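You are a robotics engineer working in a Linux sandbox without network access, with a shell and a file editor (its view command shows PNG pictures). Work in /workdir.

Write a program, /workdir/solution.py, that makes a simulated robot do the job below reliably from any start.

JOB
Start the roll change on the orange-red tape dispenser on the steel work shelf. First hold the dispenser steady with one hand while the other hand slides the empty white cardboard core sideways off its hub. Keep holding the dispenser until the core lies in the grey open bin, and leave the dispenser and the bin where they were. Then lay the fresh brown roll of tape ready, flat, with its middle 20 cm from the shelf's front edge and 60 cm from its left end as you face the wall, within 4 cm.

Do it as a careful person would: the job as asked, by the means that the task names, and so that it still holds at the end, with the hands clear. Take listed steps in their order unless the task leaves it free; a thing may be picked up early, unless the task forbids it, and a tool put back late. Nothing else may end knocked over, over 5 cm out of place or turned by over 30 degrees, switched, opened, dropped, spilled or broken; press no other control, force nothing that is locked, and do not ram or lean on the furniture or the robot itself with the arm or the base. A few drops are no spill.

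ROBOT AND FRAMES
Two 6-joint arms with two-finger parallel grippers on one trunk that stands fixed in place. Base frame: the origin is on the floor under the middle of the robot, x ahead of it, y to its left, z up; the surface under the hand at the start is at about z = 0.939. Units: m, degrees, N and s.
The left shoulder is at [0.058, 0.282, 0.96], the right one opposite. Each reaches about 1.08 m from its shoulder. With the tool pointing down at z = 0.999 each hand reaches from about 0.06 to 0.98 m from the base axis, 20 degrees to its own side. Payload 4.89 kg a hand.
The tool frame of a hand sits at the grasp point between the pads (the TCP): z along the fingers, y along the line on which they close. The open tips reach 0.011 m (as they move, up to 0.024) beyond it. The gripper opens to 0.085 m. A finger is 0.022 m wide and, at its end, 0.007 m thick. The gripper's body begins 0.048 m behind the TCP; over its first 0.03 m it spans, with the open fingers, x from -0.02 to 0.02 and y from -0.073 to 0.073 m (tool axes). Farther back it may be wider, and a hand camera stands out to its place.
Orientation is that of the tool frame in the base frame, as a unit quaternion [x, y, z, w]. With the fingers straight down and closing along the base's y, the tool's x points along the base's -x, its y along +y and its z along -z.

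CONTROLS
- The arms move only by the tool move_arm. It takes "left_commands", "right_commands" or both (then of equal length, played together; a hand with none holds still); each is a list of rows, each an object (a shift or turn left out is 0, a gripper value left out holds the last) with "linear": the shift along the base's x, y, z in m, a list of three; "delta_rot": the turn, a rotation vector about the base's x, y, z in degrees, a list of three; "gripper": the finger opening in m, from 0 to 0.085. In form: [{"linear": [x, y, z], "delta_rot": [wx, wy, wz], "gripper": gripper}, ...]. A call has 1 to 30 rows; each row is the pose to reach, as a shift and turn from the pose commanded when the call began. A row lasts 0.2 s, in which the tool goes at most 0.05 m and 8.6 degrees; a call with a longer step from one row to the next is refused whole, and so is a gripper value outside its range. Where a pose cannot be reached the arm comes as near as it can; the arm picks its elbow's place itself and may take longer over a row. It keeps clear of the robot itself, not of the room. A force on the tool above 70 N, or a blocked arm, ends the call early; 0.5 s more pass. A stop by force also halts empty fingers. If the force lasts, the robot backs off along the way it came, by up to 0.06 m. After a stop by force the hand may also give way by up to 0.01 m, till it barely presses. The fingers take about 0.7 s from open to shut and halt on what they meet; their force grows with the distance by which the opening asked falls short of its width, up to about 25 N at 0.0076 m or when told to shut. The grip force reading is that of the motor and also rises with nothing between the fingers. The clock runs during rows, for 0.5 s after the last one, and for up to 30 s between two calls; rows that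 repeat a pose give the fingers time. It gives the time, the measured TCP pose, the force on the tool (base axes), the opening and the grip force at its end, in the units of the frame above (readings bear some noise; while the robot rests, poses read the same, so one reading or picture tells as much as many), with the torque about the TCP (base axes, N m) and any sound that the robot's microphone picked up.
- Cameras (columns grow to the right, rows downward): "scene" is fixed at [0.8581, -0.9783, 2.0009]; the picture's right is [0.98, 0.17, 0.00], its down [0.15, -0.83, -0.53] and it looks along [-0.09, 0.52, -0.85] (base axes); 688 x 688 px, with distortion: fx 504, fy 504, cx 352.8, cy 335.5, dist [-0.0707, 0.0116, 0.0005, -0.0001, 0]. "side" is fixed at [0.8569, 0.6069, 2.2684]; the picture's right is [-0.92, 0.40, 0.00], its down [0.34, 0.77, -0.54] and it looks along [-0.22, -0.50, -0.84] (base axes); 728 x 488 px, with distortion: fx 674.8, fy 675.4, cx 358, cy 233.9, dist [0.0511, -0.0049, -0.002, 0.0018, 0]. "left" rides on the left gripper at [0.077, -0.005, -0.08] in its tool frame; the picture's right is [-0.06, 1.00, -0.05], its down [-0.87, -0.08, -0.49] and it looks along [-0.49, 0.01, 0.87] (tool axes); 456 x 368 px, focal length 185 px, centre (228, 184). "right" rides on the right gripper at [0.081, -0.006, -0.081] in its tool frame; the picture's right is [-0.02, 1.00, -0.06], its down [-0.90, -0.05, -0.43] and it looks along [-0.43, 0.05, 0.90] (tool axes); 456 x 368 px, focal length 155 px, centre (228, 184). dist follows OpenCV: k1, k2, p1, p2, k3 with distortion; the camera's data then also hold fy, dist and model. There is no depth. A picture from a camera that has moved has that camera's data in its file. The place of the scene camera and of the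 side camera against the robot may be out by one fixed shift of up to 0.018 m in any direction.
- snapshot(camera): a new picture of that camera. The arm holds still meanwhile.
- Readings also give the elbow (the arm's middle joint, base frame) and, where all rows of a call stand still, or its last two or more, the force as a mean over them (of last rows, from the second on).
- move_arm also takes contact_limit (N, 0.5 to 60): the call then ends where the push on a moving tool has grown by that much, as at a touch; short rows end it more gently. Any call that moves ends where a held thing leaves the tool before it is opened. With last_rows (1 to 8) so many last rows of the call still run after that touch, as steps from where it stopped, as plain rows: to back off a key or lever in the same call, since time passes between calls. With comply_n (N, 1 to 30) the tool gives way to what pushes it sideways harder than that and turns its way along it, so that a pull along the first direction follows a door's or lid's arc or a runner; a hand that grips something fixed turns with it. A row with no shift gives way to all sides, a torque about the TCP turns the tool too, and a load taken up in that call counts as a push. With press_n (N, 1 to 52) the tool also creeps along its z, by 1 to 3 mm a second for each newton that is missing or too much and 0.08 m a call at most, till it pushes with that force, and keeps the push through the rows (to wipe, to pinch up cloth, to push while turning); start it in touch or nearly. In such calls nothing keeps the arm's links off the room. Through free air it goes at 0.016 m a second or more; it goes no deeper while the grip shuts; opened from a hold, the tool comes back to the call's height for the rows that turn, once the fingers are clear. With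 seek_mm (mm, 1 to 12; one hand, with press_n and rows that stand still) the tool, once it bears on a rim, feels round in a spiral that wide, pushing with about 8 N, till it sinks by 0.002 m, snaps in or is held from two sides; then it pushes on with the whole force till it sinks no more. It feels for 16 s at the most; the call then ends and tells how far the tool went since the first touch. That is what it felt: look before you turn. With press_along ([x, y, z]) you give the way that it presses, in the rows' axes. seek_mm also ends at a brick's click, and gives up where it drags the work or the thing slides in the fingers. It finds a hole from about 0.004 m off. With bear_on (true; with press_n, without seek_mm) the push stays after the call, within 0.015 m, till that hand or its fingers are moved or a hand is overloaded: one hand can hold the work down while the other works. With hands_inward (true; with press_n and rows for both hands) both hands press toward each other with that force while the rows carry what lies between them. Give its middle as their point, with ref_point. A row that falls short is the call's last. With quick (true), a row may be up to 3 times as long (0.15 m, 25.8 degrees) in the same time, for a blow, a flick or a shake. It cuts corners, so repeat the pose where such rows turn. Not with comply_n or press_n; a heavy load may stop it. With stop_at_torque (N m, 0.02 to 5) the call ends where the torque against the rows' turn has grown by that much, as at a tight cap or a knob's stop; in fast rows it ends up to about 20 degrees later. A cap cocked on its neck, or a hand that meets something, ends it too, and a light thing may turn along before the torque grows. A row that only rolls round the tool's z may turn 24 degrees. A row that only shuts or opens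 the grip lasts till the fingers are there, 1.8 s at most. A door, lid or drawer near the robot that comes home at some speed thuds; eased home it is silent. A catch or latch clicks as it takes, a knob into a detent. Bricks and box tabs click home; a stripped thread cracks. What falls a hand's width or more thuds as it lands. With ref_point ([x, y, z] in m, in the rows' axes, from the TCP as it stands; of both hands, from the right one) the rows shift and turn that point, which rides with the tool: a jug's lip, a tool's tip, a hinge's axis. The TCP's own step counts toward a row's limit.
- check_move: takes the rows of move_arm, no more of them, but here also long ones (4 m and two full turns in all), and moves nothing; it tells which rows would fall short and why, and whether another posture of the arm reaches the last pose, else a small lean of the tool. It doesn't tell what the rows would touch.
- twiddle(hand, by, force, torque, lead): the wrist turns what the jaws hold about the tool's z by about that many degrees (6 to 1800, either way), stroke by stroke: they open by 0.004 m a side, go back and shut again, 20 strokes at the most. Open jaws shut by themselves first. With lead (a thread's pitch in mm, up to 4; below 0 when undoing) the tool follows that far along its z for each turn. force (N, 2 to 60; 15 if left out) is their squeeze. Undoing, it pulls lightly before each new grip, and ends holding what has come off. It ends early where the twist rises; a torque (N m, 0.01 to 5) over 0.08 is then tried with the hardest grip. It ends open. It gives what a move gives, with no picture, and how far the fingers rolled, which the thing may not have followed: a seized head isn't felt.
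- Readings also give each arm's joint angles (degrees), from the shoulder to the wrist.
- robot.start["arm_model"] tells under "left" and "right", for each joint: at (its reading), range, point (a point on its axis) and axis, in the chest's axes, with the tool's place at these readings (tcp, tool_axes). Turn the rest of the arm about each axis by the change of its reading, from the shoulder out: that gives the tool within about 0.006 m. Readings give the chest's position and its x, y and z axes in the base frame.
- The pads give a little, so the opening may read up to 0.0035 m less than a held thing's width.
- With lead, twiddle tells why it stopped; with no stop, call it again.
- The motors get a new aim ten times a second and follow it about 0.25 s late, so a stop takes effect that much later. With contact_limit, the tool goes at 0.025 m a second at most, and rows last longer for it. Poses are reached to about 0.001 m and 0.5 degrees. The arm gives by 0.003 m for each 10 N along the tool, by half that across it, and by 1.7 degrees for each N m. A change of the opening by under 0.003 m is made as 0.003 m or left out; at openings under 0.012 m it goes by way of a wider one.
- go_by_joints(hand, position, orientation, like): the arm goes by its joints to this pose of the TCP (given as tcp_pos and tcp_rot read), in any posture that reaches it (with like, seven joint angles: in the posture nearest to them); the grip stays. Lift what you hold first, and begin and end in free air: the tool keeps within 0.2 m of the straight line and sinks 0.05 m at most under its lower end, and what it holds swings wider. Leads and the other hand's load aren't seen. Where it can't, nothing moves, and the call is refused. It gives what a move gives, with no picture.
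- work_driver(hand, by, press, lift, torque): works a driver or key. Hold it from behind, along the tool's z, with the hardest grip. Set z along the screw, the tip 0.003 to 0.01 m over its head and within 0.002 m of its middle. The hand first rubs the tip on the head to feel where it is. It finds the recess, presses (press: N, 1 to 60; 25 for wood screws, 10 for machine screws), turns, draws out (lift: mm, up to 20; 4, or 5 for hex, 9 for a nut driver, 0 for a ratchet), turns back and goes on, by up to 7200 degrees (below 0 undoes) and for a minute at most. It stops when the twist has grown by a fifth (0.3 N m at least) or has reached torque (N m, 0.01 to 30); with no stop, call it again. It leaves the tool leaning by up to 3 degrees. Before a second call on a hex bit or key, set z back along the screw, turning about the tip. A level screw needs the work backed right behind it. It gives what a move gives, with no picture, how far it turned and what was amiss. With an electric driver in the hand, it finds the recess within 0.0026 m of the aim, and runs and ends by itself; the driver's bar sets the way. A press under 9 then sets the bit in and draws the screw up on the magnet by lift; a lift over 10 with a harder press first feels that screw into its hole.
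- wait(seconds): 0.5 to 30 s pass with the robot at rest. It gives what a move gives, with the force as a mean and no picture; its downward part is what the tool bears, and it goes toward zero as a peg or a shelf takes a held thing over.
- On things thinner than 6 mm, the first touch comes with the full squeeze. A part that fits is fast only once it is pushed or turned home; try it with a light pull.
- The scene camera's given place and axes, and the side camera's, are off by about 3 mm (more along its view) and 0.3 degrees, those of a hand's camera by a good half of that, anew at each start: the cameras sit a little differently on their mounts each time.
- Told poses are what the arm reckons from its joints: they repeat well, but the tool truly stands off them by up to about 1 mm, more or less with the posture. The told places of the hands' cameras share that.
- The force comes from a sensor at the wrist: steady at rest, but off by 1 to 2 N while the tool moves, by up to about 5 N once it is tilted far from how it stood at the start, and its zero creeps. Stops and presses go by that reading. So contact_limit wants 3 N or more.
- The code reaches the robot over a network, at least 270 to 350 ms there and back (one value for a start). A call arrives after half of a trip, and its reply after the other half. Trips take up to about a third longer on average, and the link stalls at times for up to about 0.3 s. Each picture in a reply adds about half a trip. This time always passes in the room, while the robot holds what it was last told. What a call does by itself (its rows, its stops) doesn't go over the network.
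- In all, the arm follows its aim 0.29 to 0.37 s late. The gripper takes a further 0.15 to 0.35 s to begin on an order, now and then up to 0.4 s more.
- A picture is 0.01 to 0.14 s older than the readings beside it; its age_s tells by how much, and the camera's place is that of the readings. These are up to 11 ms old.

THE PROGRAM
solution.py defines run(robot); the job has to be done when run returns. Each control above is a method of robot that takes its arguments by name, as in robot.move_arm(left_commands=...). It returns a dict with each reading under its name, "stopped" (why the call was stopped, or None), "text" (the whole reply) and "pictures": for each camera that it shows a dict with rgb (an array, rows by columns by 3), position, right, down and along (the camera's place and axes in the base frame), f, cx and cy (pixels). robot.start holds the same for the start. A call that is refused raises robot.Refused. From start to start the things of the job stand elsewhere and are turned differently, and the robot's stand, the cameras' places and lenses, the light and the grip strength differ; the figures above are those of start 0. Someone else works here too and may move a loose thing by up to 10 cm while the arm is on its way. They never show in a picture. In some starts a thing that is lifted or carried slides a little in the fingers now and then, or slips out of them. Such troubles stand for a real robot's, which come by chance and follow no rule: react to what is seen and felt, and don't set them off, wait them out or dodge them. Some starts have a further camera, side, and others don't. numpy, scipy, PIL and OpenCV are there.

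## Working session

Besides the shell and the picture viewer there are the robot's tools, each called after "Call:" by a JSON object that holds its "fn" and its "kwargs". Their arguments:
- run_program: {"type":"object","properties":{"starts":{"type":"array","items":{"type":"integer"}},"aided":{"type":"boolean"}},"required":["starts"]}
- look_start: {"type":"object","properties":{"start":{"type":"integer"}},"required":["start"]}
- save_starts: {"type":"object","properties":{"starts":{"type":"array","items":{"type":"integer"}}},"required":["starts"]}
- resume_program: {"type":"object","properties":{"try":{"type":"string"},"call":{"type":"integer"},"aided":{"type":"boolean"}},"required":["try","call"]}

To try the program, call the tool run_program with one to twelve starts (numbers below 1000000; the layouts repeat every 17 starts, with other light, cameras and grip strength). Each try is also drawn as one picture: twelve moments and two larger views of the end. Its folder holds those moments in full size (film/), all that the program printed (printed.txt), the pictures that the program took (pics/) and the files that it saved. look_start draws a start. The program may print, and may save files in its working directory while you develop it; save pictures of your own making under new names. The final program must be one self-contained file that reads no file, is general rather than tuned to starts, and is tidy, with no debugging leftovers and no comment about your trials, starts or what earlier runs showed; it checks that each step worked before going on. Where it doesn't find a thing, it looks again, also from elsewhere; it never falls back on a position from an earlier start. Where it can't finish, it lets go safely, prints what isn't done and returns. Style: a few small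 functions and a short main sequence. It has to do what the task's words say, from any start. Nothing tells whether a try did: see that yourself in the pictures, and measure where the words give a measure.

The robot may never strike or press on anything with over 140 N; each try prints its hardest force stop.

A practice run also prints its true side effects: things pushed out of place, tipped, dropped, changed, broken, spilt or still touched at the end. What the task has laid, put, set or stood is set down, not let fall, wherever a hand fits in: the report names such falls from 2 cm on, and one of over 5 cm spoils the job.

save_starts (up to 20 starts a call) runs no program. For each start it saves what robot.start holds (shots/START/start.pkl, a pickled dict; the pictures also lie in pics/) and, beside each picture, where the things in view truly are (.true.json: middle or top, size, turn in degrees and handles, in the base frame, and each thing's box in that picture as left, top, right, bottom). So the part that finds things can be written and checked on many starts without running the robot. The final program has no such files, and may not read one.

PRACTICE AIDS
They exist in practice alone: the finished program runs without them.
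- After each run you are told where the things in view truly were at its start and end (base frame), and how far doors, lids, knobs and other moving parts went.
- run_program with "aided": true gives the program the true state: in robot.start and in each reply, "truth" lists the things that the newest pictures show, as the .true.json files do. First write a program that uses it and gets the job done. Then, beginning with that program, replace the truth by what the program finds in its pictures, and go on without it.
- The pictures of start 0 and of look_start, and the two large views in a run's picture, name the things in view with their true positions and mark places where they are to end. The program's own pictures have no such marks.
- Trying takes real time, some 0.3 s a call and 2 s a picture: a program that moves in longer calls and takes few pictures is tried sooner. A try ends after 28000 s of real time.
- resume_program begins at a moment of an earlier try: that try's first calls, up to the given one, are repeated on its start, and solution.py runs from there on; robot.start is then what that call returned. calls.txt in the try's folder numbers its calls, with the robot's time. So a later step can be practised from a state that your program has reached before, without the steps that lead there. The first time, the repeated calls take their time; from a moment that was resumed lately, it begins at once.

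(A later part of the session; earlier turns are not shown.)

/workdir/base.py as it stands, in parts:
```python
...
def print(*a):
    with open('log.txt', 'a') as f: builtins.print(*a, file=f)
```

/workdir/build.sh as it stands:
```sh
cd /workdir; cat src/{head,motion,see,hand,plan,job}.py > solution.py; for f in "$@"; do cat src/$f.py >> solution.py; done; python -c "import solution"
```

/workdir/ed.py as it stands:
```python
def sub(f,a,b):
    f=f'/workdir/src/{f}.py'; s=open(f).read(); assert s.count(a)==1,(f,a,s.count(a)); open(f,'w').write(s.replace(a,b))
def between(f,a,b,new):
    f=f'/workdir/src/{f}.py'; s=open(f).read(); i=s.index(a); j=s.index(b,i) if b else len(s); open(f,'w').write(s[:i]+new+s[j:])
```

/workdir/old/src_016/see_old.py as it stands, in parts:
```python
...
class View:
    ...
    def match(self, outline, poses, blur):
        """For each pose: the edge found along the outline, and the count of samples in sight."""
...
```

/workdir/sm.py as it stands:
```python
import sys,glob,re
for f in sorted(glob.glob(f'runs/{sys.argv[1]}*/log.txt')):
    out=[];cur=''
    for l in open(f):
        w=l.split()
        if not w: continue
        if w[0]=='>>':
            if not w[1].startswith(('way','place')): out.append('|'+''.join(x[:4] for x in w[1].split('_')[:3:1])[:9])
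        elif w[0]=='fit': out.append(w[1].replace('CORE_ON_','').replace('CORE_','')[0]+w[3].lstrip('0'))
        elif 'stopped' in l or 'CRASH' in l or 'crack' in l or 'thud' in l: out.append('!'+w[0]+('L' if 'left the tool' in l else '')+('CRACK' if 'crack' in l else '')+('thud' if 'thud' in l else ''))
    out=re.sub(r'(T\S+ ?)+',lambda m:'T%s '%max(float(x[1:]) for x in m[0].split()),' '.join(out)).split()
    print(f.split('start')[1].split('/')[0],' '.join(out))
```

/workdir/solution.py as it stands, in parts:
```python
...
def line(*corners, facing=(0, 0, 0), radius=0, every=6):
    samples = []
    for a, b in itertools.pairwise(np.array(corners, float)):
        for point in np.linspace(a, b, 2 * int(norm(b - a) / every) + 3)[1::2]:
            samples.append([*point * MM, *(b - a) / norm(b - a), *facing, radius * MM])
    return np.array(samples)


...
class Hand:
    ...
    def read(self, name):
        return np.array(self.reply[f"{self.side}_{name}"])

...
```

Call:
{"fn": "run_program", "kwargs": {"starts": [192,107,177,180,179,171]}}

```text
start 192: the program ran to its end; ended at 187 s after 76 calls; force stops 0; side effects: none; picture: runs/029_start192/film.png
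truly, at the start (base frame, m): tape dispenser middle [0.602, 0.267, 0.959], turned -84.0 degrees; empty tape core middle [0.557, 0.258, 0.98], turned 6.0 degrees; core bin top [0.963, -0.295, 0.939], turned -44.0 degrees; roll of packing tape middle [0.569, -0.371, 0.959], turned -85.0 degrees; front work shelf top [0.522, -0.404, 0.936], turned -91.0 degrees; tape end middle [0.616, -0.393, 0.959], turned to -0.0 degrees (shut 0.0, open 110.0); tape end middle [0.603, -0.41, 0.959], turned to -0.0 degrees (shut 0.0, open 110.0); tape end middle [0.584, -0.421, 0.959], turned to 0.0 degrees (shut 0.0, open 110.0); right hub arm middle [0.575, 0.28, 0.98], turned to -0.0 degrees (shut 0.0, open 42.0); tape end middle [0.658, -0.582, 0.959], turned to 0.0 degrees (shut 0.0, open 110.0); roll of packing tape middle [0.708, -0.571, 0.959], turned 109.0 degrees
truly, at the end (base frame, m): tape dispenser middle [0.602, 0.267, 0.959], turned -84.0 degrees; empty tape core middle [0.986, -0.274, 0.98], turned -2.0 degrees; core bin top [0.963, -0.295, 0.94], turned -44.0 degrees; roll of packing tape middle [0.603, 0.02, 0.959], turned -85.0 degrees; front work shelf top [0.522, -0.404, 0.936], turned -91.0 degrees; right hub arm middle [0.575, 0.281, 0.98], turned to -0.0 degrees (shut 0.0, open 42.0); right tape roller middle [0.684, 0.275, 0.952], turned to -0.0 degrees (shut 0.0, open 360.0)
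truly, parts that move: tape end turns from 0 (shut) to 110 (open) degrees: -0 at the start, -0 to -0 on the way, -0 at the end; tape end turns from 0 (shut) to 110 (open) degrees: -0 at the start, -0 to -0 on the way, -0 at the end; tape end turns from 0 (shut) to 110 (open) degrees: 0 at the start, 0 to 0 on the way, 0 at the end; right hub arm turns from 0 (shut) to 42 (open) degrees: -0 at the start, -0 to 3.7 on the way, -0 at the end; tape end turns from 0 (shut) to 110 (open) degrees: 0 at the start, 0 to 0 on the way, 0 at the end; right tape roller turns from 0 (shut) to 360 (open) degrees: 0 at the start, 0 to 0 on the way, -0 at the end; tape end turns from 0 (shut) to 110 (open) degrees: 0 at the start, 0 to 0 on the way, 0 at the end; tape end turns from 0 (shut) to 110 (open) degrees: -0 at the start, -0 to -0 on the way, -0 at the end
Done: the core lies in the bin and the fresh roll is ready.

start 107: the program ran to its end; ended at 166 s after 70 calls; force stops 0; side effects: none; picture: runs/029_start107/film.png
truly, at the start (base frame, m): tape dispenser middle [0.602, 0.267, 0.959], turned -84.0 degrees; empty tape core middle [0.557, 0.258, 0.98], turned 6.0 degrees; core bin top [0.963, -0.294, 0.939], turned -44.0 degrees; roll of packing tape middle [0.569, -0.371, 0.959], turned -85.0 degrees; front work shelf top [0.522, -0.404, 0.936], turned -91.0 degrees; right hub arm middle [0.575, 0.281, 0.98], turned to -0.0 degrees (shut 0.0, open 42.0); right tape roller middle [0.684, 0.275, 0.952], turned to 0.0 degrees (shut 0.0, open 360.0); tape end middle [0.621, -0.372, 0.959], turned to -0.0 degrees (shut 0.0, open 110.0)
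truly, at the end (base frame, m): tape dispenser middle [0.602, 0.268, 0.959], turned -84.0 degrees; empty tape core middle [0.986, -0.27, 0.98], turned -3.0 degrees; core bin top [0.963, -0.294, 0.94], turned -44.0 degrees; roll of packing tape middle [0.605, 0.024, 0.959], turned -84.0 degrees; front work shelf top [0.522, -0.404, 0.936], turned -91.0 degrees; right hub arm middle [0.575, 0.281, 0.98], turned to -0.0 degrees (shut 0.0, open 42.0); tape end middle [0.657, 0.024, 0.959], turned to 0.0 degrees (shut 0.0, open 110.0); right tape roller middle [0.684, 0.276, 0.952], turned to 0.0 degrees (shut 0.0, open 360.0)
truly, parts that move: right hub arm turns from 0 (shut) to 42 (open) degrees: -0 at the start, -0 to 4.5 on the way, -0 at the end; right tape roller turns from 0 (shut) to 360 (open) degrees: 0 at the start, 0 to 0 on the way, 0 at the end; tape end turns from 0 (shut) to 110 (open) degrees: -0 at the start, -0 to -0 on the way, 0 at the end; tape end turns from 0 (shut) to 110 (open) degrees: -0 at the start, -0 to -0 on the way, -0 at the end; brown tape end turns from 0 (shut) to 110 (open) degrees: 0 at the start, 0 to 0 on the way, 0 at the end; tape end turns from 0 (shut) to 110 (open) degrees: -0 at the start, -0 to -0 on the way, -0 at the end; tape end turns from 0 (shut) to 110 (open) degrees: 0 at the start, 0 to 0 on the way, 0 at the end; tape end turns from 0 (shut) to 110 (open) degrees: -0 at the start, -0 to -0 on the way, -0 at the end
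Done: the core lies in the bin and the fresh roll is ready.

start 177: the program ran to its end; ended at 171 s after 70 calls; force stops 0; side effects: none; picture: runs/029_start177/film.png
truly, at the start (base frame, m): tape dispenser middle [0.595, 0.254, 0.969], turned -72.0 degrees; empty tape core middle [0.553, 0.236, 0.989], turned 17.0 degrees; roll of packing tape middle [0.46, -0.136, 0.969], turned -95.0 degrees; front work shelf top [0.539, -0.418, 0.945], turned -89.0 degrees; right hub arm middle [0.567, 0.262, 0.99], turned to -0.0 degrees (shut 0.0, open 42.0); brown tape end middle [0.501, -0.105, 0.969], turned to -0.0 degrees (shut 0.0, open 110.0); tape end middle [0.51, -0.124, 0.969], turned to -0.0 degrees (shut 0.0, open 110.0); tape end middle [0.511, -0.146, 0.969], turned to 0.0 degrees (shut 0.0, open 110.0); right tape roller middle [0.674, 0.279, 0.961], turned to 0.0 degrees (shut 0.0, open 360.0)
truly, at the end (base frame, m): tape dispenser middle [0.595, 0.254, 0.969], turned -72.0 degrees; empty tape core middle [0.969, -0.134, 0.99], turned -22.0 degrees; roll of packing tape middle [0.608, 0.015, 0.969], turned -99.0 degrees; front work shelf top [0.539, -0.418, 0.945], turned -89.0 degrees; right hub arm middle [0.567, 0.262, 0.99], turned to -0.0 degrees (shut 0.0, open 42.0); tape end middle [0.659, 0.002, 0.969], turned to 0.0 degrees (shut 0.0, open 110.0); tape end middle [0.66, 0.024, 0.969], turned to 0.0 degrees (shut 0.0, open 110.0); brown tape end middle [0.652, 0.044, 0.969], turned to 0.0 degrees (shut 0.0, open 110.0); right tape roller middle [0.674, 0.279, 0.961], turned to 0.0 degrees (shut 0.0, open 360.0); core bin middle [0.931, -0.154, 1.007], turned -64.0 degrees
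truly, parts that move: right hub arm turns from 0 (shut) to 42 (open) degrees: -0 at the start, -0 to 3.9 on the way, -0 at the end; brown tape end turns from 0 (shut) to 110 (open) degrees: -0 at the start, -0 to -0 on the way, 0 at the end; tape end turns from 0 (shut) to 110 (open) degrees: -0 at the start, -0 to -0 on the way, -0 at the end; tape end turns from 0 (shut) to 110 (open) degrees: 0 at the start, 0 to 0 on the way, 0 at the end; right tape roller turns from 0 (shut) to 360 (open) degrees: 0 at the start, 0 to 0 on the way, 0 at the end; tape end turns from 0 (shut) to 110 (open) degrees: 0 at the start, 0 to 0 on the way, 0 at the end; tape end turns from 0 (shut) to 110 (open) degrees: 0 at the start, 0 to 0 on the way, 0 at the end; tape end turns from 0 (shut) to 110 (open) degrees: 0 at the start, 0 to 0 on the way, 0 at the end
Done: the core lies in the bin and the fresh roll is ready.

start 180: the program ran to its end; ended at 224 s after 91 calls; force stops 0; side effects: none; picture: runs/029_start180/film.png
truly, at the start (base frame, m): tape dispenser middle [0.559, 0.234, 0.956], turned -75.0 degrees; empty tape core middle [0.516, 0.217, 0.976], turned 15.0 degrees; core bin top [0.723, -0.351, 0.936], turned -53.0 degrees; roll of packing tape middle [0.517, -0.254, 0.956], turned -70.0 degrees; front work shelf top [0.502, -0.434, 0.932], turned -90.0 degrees; right hub arm middle [0.531, 0.243, 0.977], turned to -0.0 degrees (shut 0.0, open 42.0); tape end middle [0.567, -0.242, 0.956], turned to -0.0 degrees (shut 0.0, open 110.0); brown tape end middle [0.541, -0.209, 0.956], turned to 0.0 degrees (shut 0.0, open 110.0); right tape roller middle [0.639, 0.255, 0.948], turned to 0.0 degrees (shut 0.0, open 360.0); core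 bin middle [0.723, -0.351, 0.994], turned -53.0 degrees
truly, at the end (base frame, m): tape dispenser middle [0.559, 0.234, 0.956], turned -75.0 degrees; empty tape core middle [0.739, -0.331, 0.977], turned -8.0 degrees; core bin top [0.723, -0.351, 0.936], turned -53.0 degrees; roll of packing tape middle [0.581, -0.006, 0.956], turned -71.0 degrees; front work shelf top [0.502, -0.434, 0.932], turned -90.0 degrees; right hub arm middle [0.531, 0.243, 0.977], turned to -0.0 degrees (shut 0.0, open 42.0); tape end middle [0.632, -0.016, 0.956], turned to 0.0 degrees (shut 0.0, open 110.0); tape end middle [0.632, 0.005, 0.956], turned to 0.0 degrees (shut 0.0, open 110.0); tape end middle [0.623, 0.025, 0.956], turned to 0.0 degrees (shut 0.0, open 110.0); right tape roller middle [0.639, 0.255, 0.948], turned to -0.1 degrees (shut 0.0, open 360.0); brown tape end middle [0.606, 0.039, 0.956], turned to 0.0 degrees (shut 0.0, open 110.0); core bin middle [0.723, -0.351, 0.995], turned -53.0 degrees
truly, parts that move: right hub arm turns from 0 (shut) to 42 (open) degrees: -0 at the start, -0 to 3.5 on the way, -0 at the end; tape end turns from 0 (shut) to 110 (open) degrees: -0 at the start, -0 to -0 on the way, 0 at the end; brown tape end turns from 0 (shut) to 110 (open) degrees: 0 at the start, 0 to 0 on the way, 0 at the end; right tape roller turns from 0 (shut) to 360 (open) degrees: 0 at the start, -0.1 to 0 on the way, -0.1 at the end; tape end turns from 0 (shut) to 110 (open) degrees: -0 at the start, -0 to -0 on the way, -0 at the end; tape end turns from 0 (shut) to 110 (open) degrees: -0 at the start, -0 to -0 on the way, -0 at the end; tape end turns from 0 (shut) to 110 (open) degrees: -0 at the start, -0 to -0 on the way, -0 at the end; tape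 end turns from 0 (shut) to 110 (open) degrees: -0 at the start, -0 to -0 on the way, -0 at the end
Done: the core lies in the bin and the fresh roll is ready.

start 179: the program ran to its end; ended at 166 s after 70 calls; force stops 0; side effects: none; picture: runs/029_start179/film.png
truly, at the start (base frame, m): tape dispenser middle [0.589, 0.227, 0.968], turned -79.0 degrees; empty tape core middle [0.545, 0.214, 0.988], turned 11.0 degrees; core bin top [0.994, -0.259, 0.948], turned -23.0 degrees; roll of packing tape middle [0.564, -0.144, 0.968], turned -83.0 degrees; front work shelf top [0.535, -0.427, 0.944], turned -88.0 degrees; right hub arm middle [0.562, 0.238, 0.989], turned to -0.0 degrees (shut 0.0, open 42.0); roll of packing tape middle [0.726, -0.446, 0.968], turned 112.0 degrees; right tape roller middle [0.67, 0.242, 0.96], turned to 0.0 degrees (shut 0.0, open 360.0); roll of packing tape middle [0.751, -0.585, 0.968], turned -138.0 degrees
truly, at the end (base frame, m): tape dispenser middle [0.589, 0.226, 0.968], turned -79.0 degrees; empty tape core middle [1.001, -0.231, 0.989], turned 11.0 degrees; core bin top [0.994, -0.259, 0.948], turned -23.0 degrees; roll of packing tape middle [0.592, 0.004, 0.968], turned -82.0 degrees; front work shelf top [0.535, -0.427, 0.944], turned -88.0 degrees; right hub arm middle [0.562, 0.238, 0.989], turned to -0.0 degrees (shut 0.0, open 42.0); tape end middle [0.644, 0.005, 0.968], turned to 0.0 degrees (shut 0.0, open 110.0); brown tape end middle [0.626, 0.043, 0.968], turned to 0.0 degrees (shut 0.0, open 110.0); right tape roller middle [0.67, 0.242, 0.96], turned to -0.0 degrees (shut 0.0, open 360.0)
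truly, parts that move: right hub arm turns from 0 (shut) to 42 (open) degrees: -0 at the start, -0 to 3.8 on the way, -0 at the end; right tape roller turns from 0 (shut) to 360 (open) degrees: 0 at the start, 0 to 0 on the way, -0 at the end; tape end turns from 0 (shut) to 110 (open) degrees: -0 at the start, -0 to -0 on the way, -0 at the end; tape end turns from 0 (shut) to 110 (open) degrees: 0 at the start, 0 to 0 on the way, 0 at the end; tape end turns from 0 (shut) to 110 (open) degrees: 0 at the start, 0 to 0 on the way, 0 at the end; brown tape end turns from 0 (shut) to 110 (open) degrees: 0 at the start, 0 to 0 on the way, 0 at the end
Done: the core lies in the bin and the fresh roll is ready.

start 171: the program ran to its end; ended at 196 s after 78 calls; force stops 0; side effects: none; picture: runs/029_start171/film.png
truly, at the start (base frame, m): tape dispenser middle [0.581, 0.29, 0.963], turned -65.0 degrees; empty tape core middle [0.542, 0.267, 0.983], turned 25.0 degrees; core bin top [0.95, -0.033, 0.943], turned -103.0 degrees; roll of packing tape middle [0.533, -0.089, 0.963], turned -113.0 degrees; front work shelf top [0.587, -0.359, 0.939], turned -83.0 degrees; tape end middle [0.585, -0.094, 0.963], turned to -0.0 degrees (shut 0.0, open 110.0); right hub arm middle [0.552, 0.294, 0.984], turned to -0.0 degrees (shut 0.0, open 42.0); brown tape end middle [0.583, -0.073, 0.963], turned to 0.0 degrees (shut 0.0, open 110.0); right tape roller middle [0.656, 0.325, 0.955], turned to 0.0 degrees (shut 0.0, open 360.0)
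truly, at the end (base frame, m): tape dispenser middle [0.581, 0.29, 0.963], turned -65.0 degrees; empty tape core middle [0.982, -0.03, 0.984], turned -146.0 degrees; core bin top [0.95, -0.033, 0.943], turned -103.0 degrees; roll of packing tape middle [0.612, 0.074, 0.963], turned -113.0 degrees; front work shelf top [0.587, -0.359, 0.939], turned -83.0 degrees; right hub arm middle [0.551, 0.294, 0.984], turned to -0.0 degrees (shut 0.0, open 42.0); tape end middle [0.664, 0.069, 0.963], turned to 0.0 degrees (shut 0.0, open 110.0); brown tape end middle [0.661, 0.091, 0.963], turned to 0.0 degrees (shut 0.0, open 110.0); right tape roller middle [0.656, 0.325, 0.955], turned to 0.0 degrees (shut 0.0, open 360.0); core bin middle [0.95, -0.033, 1.002], turned -103.0 degrees
truly, parts that move: tape end turns from 0 (shut) to 110 (open) degrees: -0 at the start, -0 to -0 on the way, 0 at the end; right hub arm turns from 0 (shut) to 42 (open) degrees: -0 at the start, -0 to 3.9 on the way, -0 at the end; brown tape end turns from 0 (shut) to 110 (open) degrees: 0 at the start, 0 to 0 on the way, 0 at the end; right tape roller turns from 0 (shut) to 360 (open) degrees: 0 at the start, 0 to 0 on the way, 0 at the end; tape end turns from 0 (shut) to 110 (open) degrees: -0 at the start, -0 to -0 on the way, -0 at the end; tape end turns from 0 (shut) to 110 (open) degrees: -0 at the start, -0 to -0 on the way, -0 at the end; tape end turns from 0 (shut) to 110 (open) degrees: 0 at the start, 0 to 0 on the way, 0 at the end; tape end turns from 0 (shut) to 110 (open) degrees: -0 at the start, -0 to -0 on the way, -0 at the end
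Done: the core lies in the bin and the fresh roll is ready.
```

```bash
cd /workdir && python sm.py 029; cat > gr.py <<'E'
import glob,re,sys
for f in sorted(glob.glob(f'runs/{sys.argv[1]}*/log.txt')):
    out=[];on=False
    for l in open(f):
        if l.startswith('>> take_core'): on=True; out.append('|')
        if l.startswith('>> lay_roll'): break
        m=re.match(r'\d+ r .* e (\[.*?\]).* w (\S+) (\S+)',l)
        if on and m and float(m[2])<.084: out.append(f'{float(m[2])*1000:.1f}/{float(m[3]):.0f}'+(f'(touch {eval(m[1])[2]})' if 'stopped' in l else ''))
    print(f.split('start')[1][:-8],*out)
E
python gr.py 029
```

```text
107 |finddisp D.14 D.58 D.6 |findshel F.51 L.5 |findbin B.4 |findroll R.2 R.58 |holddisp D.66 D.46 |takecore E.68 E.62 |layinbin B.32 !41 |coreisin E.69 E.69 F.16 |layroll R.64 R.46 !64 |findroll R.17 R.65
171 |finddisp D.56 D.2 D.58 |findshel F.64 L.6 |findbin B.48 |findroll R.61 R.26 |holddisp D.62 D.48 |takecore E.67 E.62 |layinbin B.28 |findbin B.53 !48 |coreisin E.65 E.65 F.21 |layroll R.67 R.43 !72 |findroll R.25 R.62
177 |finddisp D.13 D.46 D.45 |findshel F.58 L.55 |findbin B.53 |findroll R.53 R.25 |holddisp D.59 D.41 |takecore E.57 E.5 |layinbin B.33 !41 |coreisin E.67 E.67 F.17 |layroll R.55 R.29 !64 |findroll R.22 R.61
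179 |finddisp D.43 D.16 D.48 |findshel F.59 L.33 |findbin B.37 |findroll R.61 R.25 |holddisp D.63 D.48 |takecore E.66 E.65 |layinbin B.36 !41 |coreisin E.66 E.66 F.13 |layroll R.63 R.44 !64 |findroll R.2 R.61
180 |finddisp D.5 D.17 D.52 |findshel F.46 L.48 |findbin B.31 B.3 B.25 |findroll R.56 R.23 |holddisp D.61 D.47 |takecore E.62 E.45 |layinbin B.27 |findbin B.33 B.37 !62 |coreisin E.61 E.61 F.15 |layroll R.58 R.3 !85 |findroll R.2 R.62
192 |finddisp D.58 D.6 |findshel F.55 L.43 |findbin B.4 |findroll R.18 R.54 |holddisp D.63 D.41 |takecore E.59 E.56 |layinbin B.25 |findbin B.38 !47 |coreisin E.65 E.65 F.17 |layroll R.58 R.36 !70 |findroll R.2 R.66
107 | 80.8/4 80.5/6 80.5/6 80.5/6 80.5/6 80.5/6(touch 9.9) 80.1/0
171 | 80.6/4 81.6/13 81.6/12 80.3/7 80.3/7 80.3/6 80.3/7 80.3/6 80.3/7 80.0/4(touch 9.0) 80.0/0
177 | 81.3/3 80.8/6 80.8/6 80.8/6 80.4/5 80.4/5(touch 8.7) 80.0/0
179 | 80.7/4 81.7/13 80.5/6 80.5/6 80.0/4 80.0/4(touch 16.4) 79.1/1
180 | 81.1/2 81.1/2 81.1/3 80.7/4 80.3/6 80.3/6 80.3/6 80.3/6 80.3/6 80.3/6 80.3/6 80.3/5 80.3/5(touch 9.5) 78.0/0
192 | 80.8/4 81.6/10 80.4/6 80.4/6 80.4/5 80.4/6 80.4/6 80.4/6 80.4/6(touch 9.4) 80.0/0
```

```bash
cd /workdir && for f in runs/02[3-9]*/log.txt; do grep -B4 "<< lay_in_bin 1" $f | grep wait | sed 's/.*, \(.*\), \(.*\)\].*/\2/' ; done | sort -n | tr '\n' ' '; echo; grep -B8 "<< lay_in_bin 1" runs/029_start179/log.txt | cut -c1-120; bash build.sh; awk 'length>108' solution.py; python -m pyflakes solution.py 2>&1 | head; wc -l solution.py; cp solution.py old/solution_030.py
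```

```text
0.0 0.0 0.0 0.0 0.0 0.0 0.0 0.0 0.0 0.0 0.0 0.0 0.0 0.0 0.0 0.0 0.1 0.1 0.1 0.1 0.1 0.1 0.1 0.1 0.1 0.1 0.1 0.1 0.1 0.1 0.1 0.1 0.1 0.2 0.2 
41 r 98.8 5 [0.9995, -0.2376, 0.9973] e [-0.3, -3.4, 16.4] F [1.9, -0.9, 0.2] w 0.08 4.5 stopped in row 5 (right hand): 
42 wait [0.0789, 92.2, 0.08, 4.3] 
43 r 103.1 8 [0.9994, -0.2376, 0.9975] e [0.0, 0.0, 0.0] F [1.6, -0.4, 0.2] w 0.0851 0.1  
44 r 104.7 3 [0.9986, -0.2496, 1.0465] e [-0.1, -0.4, -1.0] F [1.4, -0.7, -0.9] w 0.0851 0.0  
45 r 107.5 8 [0.9988, -0.2492, 1.0471] e [0.2, 0.4, 0.6] F [1.0, -0.9, 0.1] w 0.0791 0.6  
46 wait [0.0789, 91.8, 0.0791, 0.1] 
47 r 111.6 8 [0.9988, -0.2492, 1.0471] e [0.0, 0.0, 0.0] F [1.0, -1.3, 0.0] w 0.0851 0.0  
48 r 113.6 5 [0.9975, -0.2712, 1.1404] e [-0.0, -0.1, 0.5] F [1.8, -1.8, 0.8] w 0.0851 0.0  
<< lay_in_bin 1.0
                 line((-7, 6, 10), (-7, 6, 130), every=12), line((28, 6, 10), (28, 6, 130), every=12)]  # post
python3.13: No module named pyflakes
716 solution.py
```

```bash
cd /workdir && python - <<'E'
from ed import *
import glob
f=[g for g in ('head','motion','see') if 'LEFT_END = ' in open(f'src/{g}.py').read()][0]
between(f,'LEFT_END = ','\n\n\n','''CORNER_POST = np.r_[line((-7, 6, 10), (-7, 6, 130), every=12), line((28, 6, 10), (28, 6, 130), every=12)]
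LEFT_END = np.r_[line((30, 0, 0), (480, 0, 0), every=10), CORNER_POST]''')
E
bash build.sh; awk 'length>108' solution.py; grep -n "CORE_GRIP\b\|open(\|pickle\|truth" solution.py; cp solution.py old/solution_030.py
```

```text
(no output)
```

Call:
{"fn": "run_program", "kwargs": {"starts": [59478,176456,127837,415920,524296,276403,425902,607497,115297]}}

```text
start 59478: the program ran to its end; ended at 185 s after 76 calls; force stops 0; side effects: none; picture: runs/030_start59478/film.png
truly, at the start (base frame, m): tape dispenser middle [0.62, 0.215, 0.97], turned -104.0 degrees; empty tape core middle [0.575, 0.222, 0.99], turned -14.0 degrees; core bin top [0.793, -0.081, 0.95], turned 80.0 degrees; roll of packing tape middle [0.531, -0.119, 0.97], turned -88.0 degrees; front work shelf top [0.496, -0.431, 0.946], turned -94.0 degrees; tape end middle [0.583, -0.123, 0.97], turned to -0.0 degrees (shut 0.0, open 110.0); right hub arm middle [0.6, 0.236, 0.991], turned to -0.0 degrees (shut 0.0, open 42.0); tape end middle [0.58, -0.101, 0.97], turned to -0.0 degrees (shut 0.0, open 110.0); brown tape end middle [0.569, -0.083, 0.97], turned to 0.0 degrees (shut 0.0, open 110.0); tape end middle [0.66, -0.414, 0.97], turned to -0.0 degrees (shut 0.0, open 110.0); tape end middle [0.643, -0.428, 0.97], turned to 0.0 degrees (shut 0.0, open 110.0); right tape roller middle [0.7, 0.195, 0.962], turned to 0.0 degrees (shut 0.0, open 360.0); core bin middle [0.793, -0.081, 1.009], turned 80.0 degrees; roll of packing tape middle [0.684, -0.46, 0.97], turned 106.0 degrees
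truly, at the end (base frame, m): tape dispenser middle [0.62, 0.215, 0.97], turned -104.0 degrees; empty tape core middle [0.83, -0.085, 0.991], turned -56.0 degrees; core bin top [0.793, -0.081, 0.95], turned 80.0 degrees; roll of packing tape middle [0.601, -0.009, 0.97], turned -88.0 degrees; front work shelf top [0.496, -0.431, 0.946], turned -94.0 degrees; right hub arm middle [0.6, 0.236, 0.991], turned to -0.0 degrees (shut 0.0, open 42.0); tape end middle [0.646, -0.033, 0.97], turned to 0.0 degrees (shut 0.0, open 110.0); tape end middle [0.653, -0.013, 0.97], turned to 0.0 degrees (shut 0.0, open 110.0); tape end middle [0.65, 0.009, 0.97], turned to 0.0 degrees (shut 0.0, open 110.0); brown tape end middle [0.638, 0.027, 0.97], turned to 0.0 degrees (shut 0.0, open 110.0); right tape roller middle [0.7, 0.195, 0.962], turned to -0.0 degrees (shut 0.0, open 360.0); core bin middle [0.793, -0.081, 1.009], turned 80.0 degrees; tape end middle [0.66, -0.414, 0.97], turned to -0.0 degrees (shut 0.0, open 110.0); tape end middle [0.643, -0.428, 0.97], turned to 0.0 degrees (shut 0.0, open 110.0); roll of packing tape middle [0.684, -0.46, 0.97], turned 106.0 degrees
truly, parts that move: tape end turns from 0 (shut) to 110 (open) degrees: -0 at the start, -0 to -0 on the way, 0 at the end; right hub arm turns from 0 (shut) to 42 (open) degrees: -0 at the start, -0 to 3.9 on the way, -0 at the end; tape end turns from 0 (shut) to 110 (open) degrees: -0 at the start, -0 to -0 on the way, 0 at the end; brown tape end turns from 0 (shut) to 110 (open) degrees: 0 at the start, 0 to 0 on the way, 0 at the end; tape end turns from 0 (shut) to 110 (open) degrees: -0 at the start, -0 to -0 on the way, -0 at the end; tape end turns from 0 (shut) to 110 (open) degrees: 0 at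 the start, 0 to 0 on the way, 0 at the end; right tape roller turns from 0 (shut) to 360 (open) degrees: 0 at the start, 0 to 0 on the way, -0 at the end; tape end turns from 0 (shut) to 110 (open) degrees: 0 at the start, 0 to 0 on the way, 0 at the end
Done: the core lies in the bin and the fresh roll is ready.

start 176456: the program ran to its end; ended at 170 s after 70 calls; force stops 0; side effects: none; picture: runs/030_start176456/film.png
truly, at the start (base frame, m): tape dispenser middle [0.569, 0.272, 0.959], turned -102.0 degrees; empty tape core middle [0.524, 0.278, 0.98], turned -12.0 degrees; core bin top [0.892, -0.146, 0.939], turned -177.0 degrees; roll of packing tape middle [0.58, -0.156, 0.959], turned -62.0 degrees; front work shelf top [0.551, -0.398, 0.936], turned -86.0 degrees; brown tape end middle [0.598, -0.107, 0.959], turned to 0.0 degrees (shut 0.0, open 110.0); right hub arm middle [0.548, 0.293, 0.98], turned to -0.0 degrees (shut 0.0, open 42.0); tape end middle [0.632, -0.158, 0.959], turned to -0.0 degrees (shut 0.0, open 110.0); right tape roller middle [0.65, 0.255, 0.952], turned to 0.0 degrees (shut 0.0, open 360.0)
truly, at the end (base frame, m): tape dispenser middle [0.569, 0.272, 0.959], turned -102.0 degrees; empty tape core middle [0.891, -0.095, 0.98], turned 47.0 degrees; core bin top [0.892, -0.146, 0.94], turned -177.0 degrees; roll of packing tape middle [0.599, 0.034, 0.959], turned -62.0 degrees; front work shelf top [0.551, -0.398, 0.936], turned -86.0 degrees; right hub arm middle [0.548, 0.293, 0.98], turned to -0.0 degrees (shut 0.0, open 42.0); tape end middle [0.651, 0.032, 0.959], turned to 0.0 degrees (shut 0.0, open 110.0); brown tape end middle [0.617, 0.083, 0.959], turned to 0.0 degrees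 (shut 0.0, open 110.0); right tape roller middle [0.649, 0.255, 0.952], turned to -0.0 degrees (shut 0.0, open 360.0); core bin middle [0.892, -0.146, 0.998], turned -177.0 degrees
truly, parts that move: brown tape end turns from 0 (shut) to 110 (open) degrees: 0 at the start, 0 to 0 on the way, 0 at the end; right hub arm turns from 0 (shut) to 42 (open) degrees: -0 at the start, -0 to 4.2 on the way, -0 at the end; tape end turns from 0 (shut) to 110 (open) degrees: -0 at the start, -0 to -0 on the way, 0 at the end; right tape roller turns from 0 (shut) to 360 (open) degrees: 0 at the start, 0 to 0 on the way, -0 at the end; tape end turns from 0 (shut) to 110 (open) degrees: -0 at the start, -0 to -0 on the way, -0 at the end; tape end turns from 0 (shut) to 110 (open) degrees: -0 at the start, -0 to -0 on the way, -0 at the end
Done: the core lies in the bin and the fresh roll is ready.

start 127837: the program ran to its end; ended at 183 s after 76 calls; force stops 0; side effects: none; picture: runs/030_start127837/film.png
truly, at the start (base frame, m): tape dispenser middle [0.586, 0.197, 0.964], turned -84.0 degrees; empty tape core middle [0.541, 0.188, 0.984], turned 6.0 degrees; core bin top [0.842, -0.106, 0.944], turned -177.0 degrees; roll of packing tape middle [0.615, -0.179, 0.964], turned -84.0 degrees; front work shelf top [0.546, -0.469, 0.94], turned -88.0 degrees; tape end middle [0.667, -0.179, 0.964], turned to -0.0 degrees (shut 0.0, open 110.0); tape end middle [0.663, -0.158, 0.964], turned to -0.0 degrees (shut 0.0, open 110.0); brown tape end middle [0.65, -0.141, 0.964], turned to 0.0 degrees (shut 0.0, open 110.0); right hub arm middle [0.56, 0.21, 0.985], turned to -0.0 degrees (shut 0.0, open 42.0); right tape roller middle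 [0.668, 0.205, 0.956], turned to 0.0 degrees (shut 0.0, open 360.0); core bin middle [0.842, -0.106, 1.003], turned -177.0 degrees; tape end middle [0.752, -0.489, 0.964], turned to 0.0 degrees (shut 0.0, open 110.0); roll of packing tape middle [0.796, -0.517, 0.964], turned 112.0 degrees
truly, at the end (base frame, m): tape dispenser middle [0.586, 0.196, 0.964], turned -84.0 degrees; empty tape core middle [0.83, -0.07, 0.985], turned 47.0 degrees; roll of packing tape middle [0.607, -0.037, 0.964], turned -84.0 degrees; front work shelf top [0.546, -0.469, 0.94], turned -88.0 degrees; right hub arm middle [0.56, 0.21, 0.985], turned to -0.0 degrees (shut 0.0, open 42.0); tape end middle [0.659, -0.037, 0.964], turned to 0.0 degrees (shut 0.0, open 110.0); tape end middle [0.655, -0.016, 0.964], turned to 0.0 degrees (shut 0.0, open 110.0); brown tape end middle [0.642, 0.002, 0.964], turned to 0.0 degrees (shut 0.0, open 110.0); right tape roller middle [0.668, 0.205, 0.956], turned to -0.0 degrees (shut 0.0, open 360.0); core bin middle [0.842, -0.106, 1.003], turned -177.0 degrees
truly, parts that move: tape end turns from 0 (shut) to 110 (open) degrees: -0 at the start, -0 to -0 on the way, 0 at the end; tape end turns from 0 (shut) to 110 (open) degrees: -0 at the start, -0 to -0 on the way, 0 at the end; brown tape end turns from 0 (shut) to 110 (open) degrees: 0 at the start, 0 to 0 on the way, 0 at the end; right hub arm turns from 0 (shut) to 42 (open) degrees: -0 at the start, -0 to 4.1 on the way, -0 at the end; right tape roller turns from 0 (shut) to 360 (open) degrees: 0 at the start, 0 to 0 on the way, -0 at the end; tape end turns from 0 (shut) to 110 (open) degrees: 0 at the start, 0 to 0 on the way, 0 at the end; tape end turns from 0 (shut) to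 110 (open) degrees: -0 at the start, -0 to -0 on the way, -0 at the end; tape end turns from 0 (shut) to 110 (open) degrees: -0 at the start, -0 to -0 on the way, -0 at the end
Done: the core lies in the bin and the fresh roll is ready.

start 415920: the program ran to its end; ended at 173 s after 73 calls; force stops 0; side effects: none; picture: runs/030_start415920/film.png
truly, at the start (base frame, m): tape dispenser middle [0.563, 0.242, 0.962], turned -83.0 degrees; empty tape core middle [0.519, 0.232, 0.982], turned 7.0 degrees; core bin top [0.905, -0.197, 0.942], turned 180.0 degrees; roll of packing tape middle [0.601, -0.188, 0.962], turned -86.0 degrees; front work shelf top [0.55, -0.418, 0.938], turned -87.0 degrees; right hub arm middle [0.537, 0.254, 0.983], turned to -0.0 degrees (shut 0.0, open 42.0); tape end middle [0.653, -0.19, 0.962], turned to -0.0 degrees (shut 0.0, open 110.0); right tape roller middle [0.645, 0.251, 0.954], turned to 0.0 degrees (shut 0.0, open 360.0); roll of packing tape middle [0.799, -0.458, 0.962], turned 113.0 degrees
truly, at the end (base frame, m): tape dispenser middle [0.563, 0.242, 0.962], turned -83.0 degrees; empty tape core middle [0.898, -0.157, 0.983], turned 44.0 degrees; core bin top [0.905, -0.197, 0.942], turned 180.0 degrees; roll of packing tape middle [0.599, 0.016, 0.962], turned -85.0 degrees; front work shelf top [0.55, -0.418, 0.938], turned -87.0 degrees; right hub arm middle [0.536, 0.255, 0.983], turned to -0.0 degrees (shut 0.0, open 42.0); tape end middle [0.647, 0.036, 0.962], turned to 0.0 degrees (shut 0.0, open 110.0); brown tape end middle [0.635, 0.054, 0.962], turned to 0.0 degrees (shut 0.0, open 110.0); right tape roller middle [0.645, 0.252, 0.954], turned to -0.0 degrees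 (shut 0.0, open 360.0); core bin middle [0.905, -0.197, 1.001], turned 180.0 degrees
truly, parts that move: right hub arm turns from 0 (shut) to 42 (open) degrees: -0 at the start, -0 to 3.5 on the way, -0 at the end; tape end turns from 0 (shut) to 110 (open) degrees: -0 at the start, -0 to -0 on the way, 0 at the end; right tape roller turns from 0 (shut) to 360 (open) degrees: 0 at the start, 0 to 0 on the way, -0 at the end; tape end turns from 0 (shut) to 110 (open) degrees: -0 at the start, -0 to -0 on the way, -0 at the end; tape end turns from 0 (shut) to 110 (open) degrees: -0 at the start, -0 to -0 on the way, -0 at the end; tape end turns from 0 (shut) to 110 (open) degrees: -0 at the start, -0 to -0 on the way, -0 at the end; tape end turns from 0 (shut) to 110 (open) degrees: -0 at the start, -0 to -0 on the way, -0 at the end; brown tape end turns from 0 (shut) to 110 (open) degrees: 0 at the start, 0 to 0 on the way, 0 at the end
Done: the core lies in the bin and the fresh roll is ready.

start 524296: the program ran to its end; ended at 170 s after 70 calls; force stops 0; side effects: none; picture: runs/030_start524296/film.png
truly, at the start (base frame, m): tape dispenser middle [0.622, 0.12, 0.963], turned -112.0 degrees; empty tape core middle [0.578, 0.133, 0.983], turned -22.0 degrees; core bin top [0.903, -0.365, 0.943], turned -144.0 degrees; roll of packing tape middle [0.558, -0.307, 0.963], turned -104.0 degrees; front work shelf top [0.48, -0.523, 0.939], turned -96.0 degrees; tape end middle [0.61, -0.303, 0.963], turned to -0.0 degrees (shut 0.0, open 110.0); brown tape end middle [0.604, -0.283, 0.963], turned to 0.0 degrees (shut 0.0, open 110.0); right hub arm middle [0.605, 0.145, 0.984], turned to -0.0 degrees (shut 0.0, open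 42.0); right tape roller middle [0.698, 0.089, 0.955], turned to 0.0 degrees (shut 0.0, open 360.0)
truly, at the end (base frame, m): tape dispenser middle [0.622, 0.12, 0.963], turned -112.0 degrees; empty tape core middle [0.876, -0.328, 0.983], turned -12.0 degrees; core bin top [0.902, -0.364, 0.943], turned -144.0 degrees; roll of packing tape middle [0.599, -0.106, 0.963], turned -104.0 degrees; front work shelf top [0.48, -0.523, 0.939], turned -96.0 degrees; right hub arm middle [0.604, 0.144, 0.984], turned to -0.0 degrees (shut 0.0, open 42.0); tape end middle [0.651, -0.102, 0.963], turned to 0.0 degrees (shut 0.0, open 110.0); brown tape end middle [0.645, -0.081, 0.963], turned to 0.0 degrees (shut 0.0, open 110.0); right tape roller middle [0.698, 0.09, 0.955], turned to -0.0 degrees (shut 0.0, open 360.0)
truly, parts that move: tape end turns from 0 (shut) to 110 (open) degrees: -0 at the start, -0 to -0 on the way, 0 at the end; brown tape end turns from 0 (shut) to 110 (open) degrees: 0 at the start, 0 to 0 on the way, 0 at the end; right hub arm turns from 0 (shut) to 42 (open) degrees: -0 at the start, -0 to 3.6 on the way, -0 at the end; right tape roller turns from 0 (shut) to 360 (open) degrees: 0 at the start, 0 to 0 on the way, -0 at the end; tape end turns from 0 (shut) to 110 (open) degrees: -0 at the start, -0 to -0 on the way, -0 at the end; tape end turns from 0 (shut) to 110 (open) degrees: -0 at the start, -0 to -0 on the way, -0 at the end; tape end turns from 0 (shut) to 110 (open) degrees: -0 at the start, -0 to -0 on the way, -0 at the end; tape end turns from 0 (shut) to 110 (open) degrees: -0 at the start, -0 to -0 on the way, -0 at the end
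Done: the core lies in the bin and the fresh roll is ready.

start 276403: the program ran to its end; ended at 196 s after 79 calls; force stops 0; side effects: none; picture: runs/030_start276403/film.png
truly, at the start (base frame, m): tape dispenser middle [0.577, 0.274, 0.963], turned -88.0 degrees; empty tape core middle [0.532, 0.268, 0.983], turned 2.0 degrees; core bin top [0.917, 0.027, 0.943], turned 38.0 degrees; roll of packing tape middle [0.604, -0.109, 0.963], turned -69.0 degrees; front work shelf top [0.569, -0.39, 0.939], turned -84.0 degrees; right hub arm middle [0.552, 0.289, 0.984], turned to -0.0 degrees (shut 0.0, open 42.0); right tape roller middle [0.66, 0.277, 0.955], turned to 0.0 degrees (shut 0.0, open 360.0); brown tape end middle [0.628, -0.063, 0.963], turned to 0.0 degrees (shut 0.0, open 110.0); tape end middle [0.645, -0.076, 0.963], turned to -0.0 degrees (shut 0.0, open 110.0)
truly, at the end (base frame, m): tape dispenser middle [0.577, 0.275, 0.963], turned -88.0 degrees; empty tape core middle [0.895, 0.012, 0.967], turned -136.0 degrees; roll of packing tape middle [0.598, 0.046, 0.963], turned -69.0 degrees; front work shelf top [0.569, -0.39, 0.939], turned -84.0 degrees; right hub arm middle [0.552, 0.289, 0.984], turned to -0.0 degrees (shut 0.0, open 42.0); brown tape end middle [0.622, 0.093, 0.963], turned to 0.0 degrees (shut 0.0, open 110.0); right tape roller middle [0.66, 0.278, 0.955], turned to 0.0 degrees (shut 0.0, open 360.0); core bin middle [0.917, 0.027, 1.002], turned 38.0 degrees
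truly, parts that move: right hub arm turns from 0 (shut) to 42 (open) degrees: -0 at the start, -0 to 4.1 on the way, -0 at the end; right tape roller turns from 0 (shut) to 360 (open) degrees: 0 at the start, 0 to 0 on the way, 0 at the end; brown tape end turns from 0 (shut) to 110 (open) degrees: 0 at the start, 0 to 0 on the way, 0 at the end; tape end turns from 0 (shut) to 110 (open) degrees: -0 at the start, -0 to -0 on the way, 0 at the end; tape end turns from 0 (shut) to 110 (open) degrees: -0 at the start, -0 to -0 on the way, -0 at the end; tape end turns from 0 (shut) to 110 (open) degrees: -0 at the start, -0 to -0 on the way, -0 at the end; tape end turns from 0 (shut) to 110 (open) degrees: -0 at the start, -0 to -0 on the way, -0 at the end; tape end turns from 0 (shut) to 110 (open) degrees: -0 at the start, -0 to -0 on the way, -0 at the end
Done: the core lies in the bin and the fresh roll is ready.

start 425902: the program ran to its end; ended at 185 s after 72 calls; force stops 0; side effects: none; picture: runs/030_start425902/film.png
truly, at the start (base frame, m): tape dispenser middle [0.581, 0.29, 0.963], turned -65.0 degrees; empty tape core middle [0.542, 0.267, 0.983], turned 25.0 degrees; core bin top [0.95, -0.033, 0.943], turned -103.0 degrees; roll of packing tape middle [0.533, -0.089, 0.963], turned -113.0 degrees; front work shelf top [0.587, -0.359, 0.939], turned -83.0 degrees; right hub arm middle [0.552, 0.294, 0.984], turned to -0.0 degrees (shut 0.0, open 42.0); right tape roller middle [0.656, 0.325, 0.955], turned to 0.0 degrees (shut 0.0, open 360.0)
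truly, at the end (base frame, m): tape dispenser middle [0.581, 0.29, 0.963], turned -65.0 degrees; empty tape core middle [0.969, -0.035, 0.984], turned -142.0 degrees; core bin top [0.95, -0.033, 0.943], turned -103.0 degrees; roll of packing tape middle [0.613, 0.074, 0.963], turned -112.0 degrees; front work shelf top [0.587, -0.359, 0.939], turned -83.0 degrees; right hub arm middle [0.552, 0.294, 0.984], turned to -0.0 degrees (shut 0.0, open 42.0); right tape roller middle [0.656, 0.324, 0.955], turned to -0.0 degrees (shut 0.0, open 360.0); core bin middle [0.95, -0.033, 1.002], turned -103.0 degrees
truly, parts that move: right hub arm turns from 0 (shut) to 42 (open) degrees: -0 at the start, -0 to 4.2 on the way, -0 at the end; right tape roller turns from 0 (shut) to 360 (open) degrees: 0 at the start, 0 to 0 on the way, -0 at the end
Done: the core lies in the bin and the fresh roll is ready.

start 607497: the program ran to its end; ended at 162 s after 70 calls; force stops 0; side effects: none; picture: runs/030_start607497/film.png
truly, at the start (base frame, m): tape dispenser middle [0.598, 0.252, 0.973], turned -84.0 degrees; empty tape core middle [0.553, 0.243, 0.993], turned 6.0 degrees; core bin top [0.985, -0.174, 0.953], turned 133.0 degrees; roll of packing tape middle [0.664, -0.087, 0.973], turned -60.0 degrees; front work shelf top [0.52, -0.415, 0.949], turned -91.0 degrees; right hub arm middle [0.571, 0.265, 0.994], turned to -0.0 degrees (shut 0.0, open 42.0); right tape roller middle [0.68, 0.26, 0.965], turned to 0.0 degrees (shut 0.0, open 360.0); brown tape end middle [0.68, -0.038, 0.973], turned to 0.0 degrees (shut 0.0, open 110.0); tape end middle [0.699, -0.049, 0.973], turned to -0.0 degrees (shut 0.0, open 110.0)
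truly, at the end (base frame, m): tape dispenser middle [0.598, 0.252, 0.973], turned -84.0 degrees; empty tape core middle [0.999, -0.148, 0.994], turned -2.0 degrees; core bin top [0.985, -0.174, 0.953], turned 133.0 degrees; roll of packing tape middle [0.603, 0.01, 0.973], turned -60.0 degrees; front work shelf top [0.52, -0.415, 0.949], turned -91.0 degrees; right hub arm middle [0.571, 0.265, 0.994], turned to -0.0 degrees (shut 0.0, open 42.0); tape end middle [0.655, 0.01, 0.973], turned to 0.0 degrees (shut 0.0, open 110.0); tape end middle [0.65, 0.032, 0.973], turned to 0.0 degrees (shut 0.0, open 110.0); tape end middle [0.637, 0.049, 0.973], turned to 0.0 degrees (shut 0.0, open 110.0); right tape roller middle [0.68, 0.26, 0.965], turned to -0.0 degrees (shut 0.0, open 360.0)
truly, parts that move: right hub arm turns from 0 (shut) to 42 (open) degrees: -0 at the start, -0 to 4.2 on the way, -0 at the end; right tape roller turns from 0 (shut) to 360 (open) degrees: 0 at the start, 0 to 0 on the way, -0 at the end; brown tape end turns from 0 (shut) to 110 (open) degrees: 0 at the start, 0 to 0 on the way, 0 at the end; tape end turns from 0 (shut) to 110 (open) degrees: -0 at the start, -0 to -0 on the way, -0 at the end; tape end turns from 0 (shut) to 110 (open) degrees: 0 at the start, 0 to 0 on the way, 0 at the end; tape end turns from 0 (shut) to 110 (open) degrees: -0 at the start, -0 to -0 on the way, -0 at the end; tape end turns from 0 (shut) to 110 (open) degrees: -0 at the start, -0 to -0 on the way, -0 at the end; tape end turns from 0 (shut) to 110 (open) degrees: -0 at the start, -0 to -0 on the way, -0 at the end
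Done: the core lies in the bin and the fresh roll is ready.

start 115297: the program ran to its end; ended at 175 s after 73 calls; force stops 0; side effects: none; picture: runs/030_start115297/film.png
truly, at the start (base frame, m): tape dispenser middle [0.602, 0.344, 0.955], turned -84.0 degrees; empty tape core middle [0.557, 0.335, 0.976], turned 6.0 degrees; roll of packing tape middle [0.521, -0.232, 0.955], turned -97.0 degrees; front work shelf top [0.526, -0.308, 0.932], turned -91.0 degrees; right hub arm middle [0.576, 0.357, 0.976], turned to -0.0 degrees (shut 0.0, open 42.0); right tape roller middle [0.684, 0.353, 0.948], turned to 0.0 degrees (shut 0.0, open 360.0); tape end middle [0.572, -0.243, 0.955], turned to -0.0 degrees (shut 0.0, open 110.0)
truly, at the end (base frame, m): tape dispenser middle [0.602, 0.345, 0.955], turned -83.0 degrees; empty tape core middle [0.949, -0.116, 0.976], turned -53.0 degrees; roll of packing tape middle [0.61, 0.118, 0.955], turned -97.0 degrees; front work shelf top [0.526, -0.308, 0.932], turned -91.0 degrees; right hub arm middle [0.575, 0.358, 0.976], turned to -0.0 degrees (shut 0.0, open 42.0); right tape roller middle [0.684, 0.354, 0.948], turned to 0.0 degrees (shut 0.0, open 360.0); core bin middle [0.925, -0.127, 0.994], turned 83.0 degrees
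truly, parts that move: right hub arm turns from 0 (shut) to 42 (open) degrees: -0 at the start, -0 to 3.8 on the way, -0 at the end; right tape roller turns from 0 (shut) to 360 (open) degrees: 0 at the start, 0 to 0 on the way, 0 at the end; tape end turns from 0 (shut) to 110 (open) degrees: -0 at the start, -0 to -0 on the way, 0 at the end; left tape end turns from 0 (shut) to 110 (open) degrees: -0 at the start, -0 to -0 on the way, -0 at the end; tape end turns from 0 (shut) to 110 (open) degrees: -0 at the start, -0 to -0 on the way, -0 at the end; tape end turns from 0 (shut) to 110 (open) degrees: -0 at the start, -0 to -0 on the way, -0 at the end; tape end turns from 0 (shut) to 110 (open) degrees: -0 at the start, -0 to -0 on the way, -0 at the end; brown tape end turns from 0 (shut) to 110 (open) degrees: 0 at the start, 0 to 0 on the way, 0 at the end
Done: the core lies in the bin and the fresh roll is ready.
```

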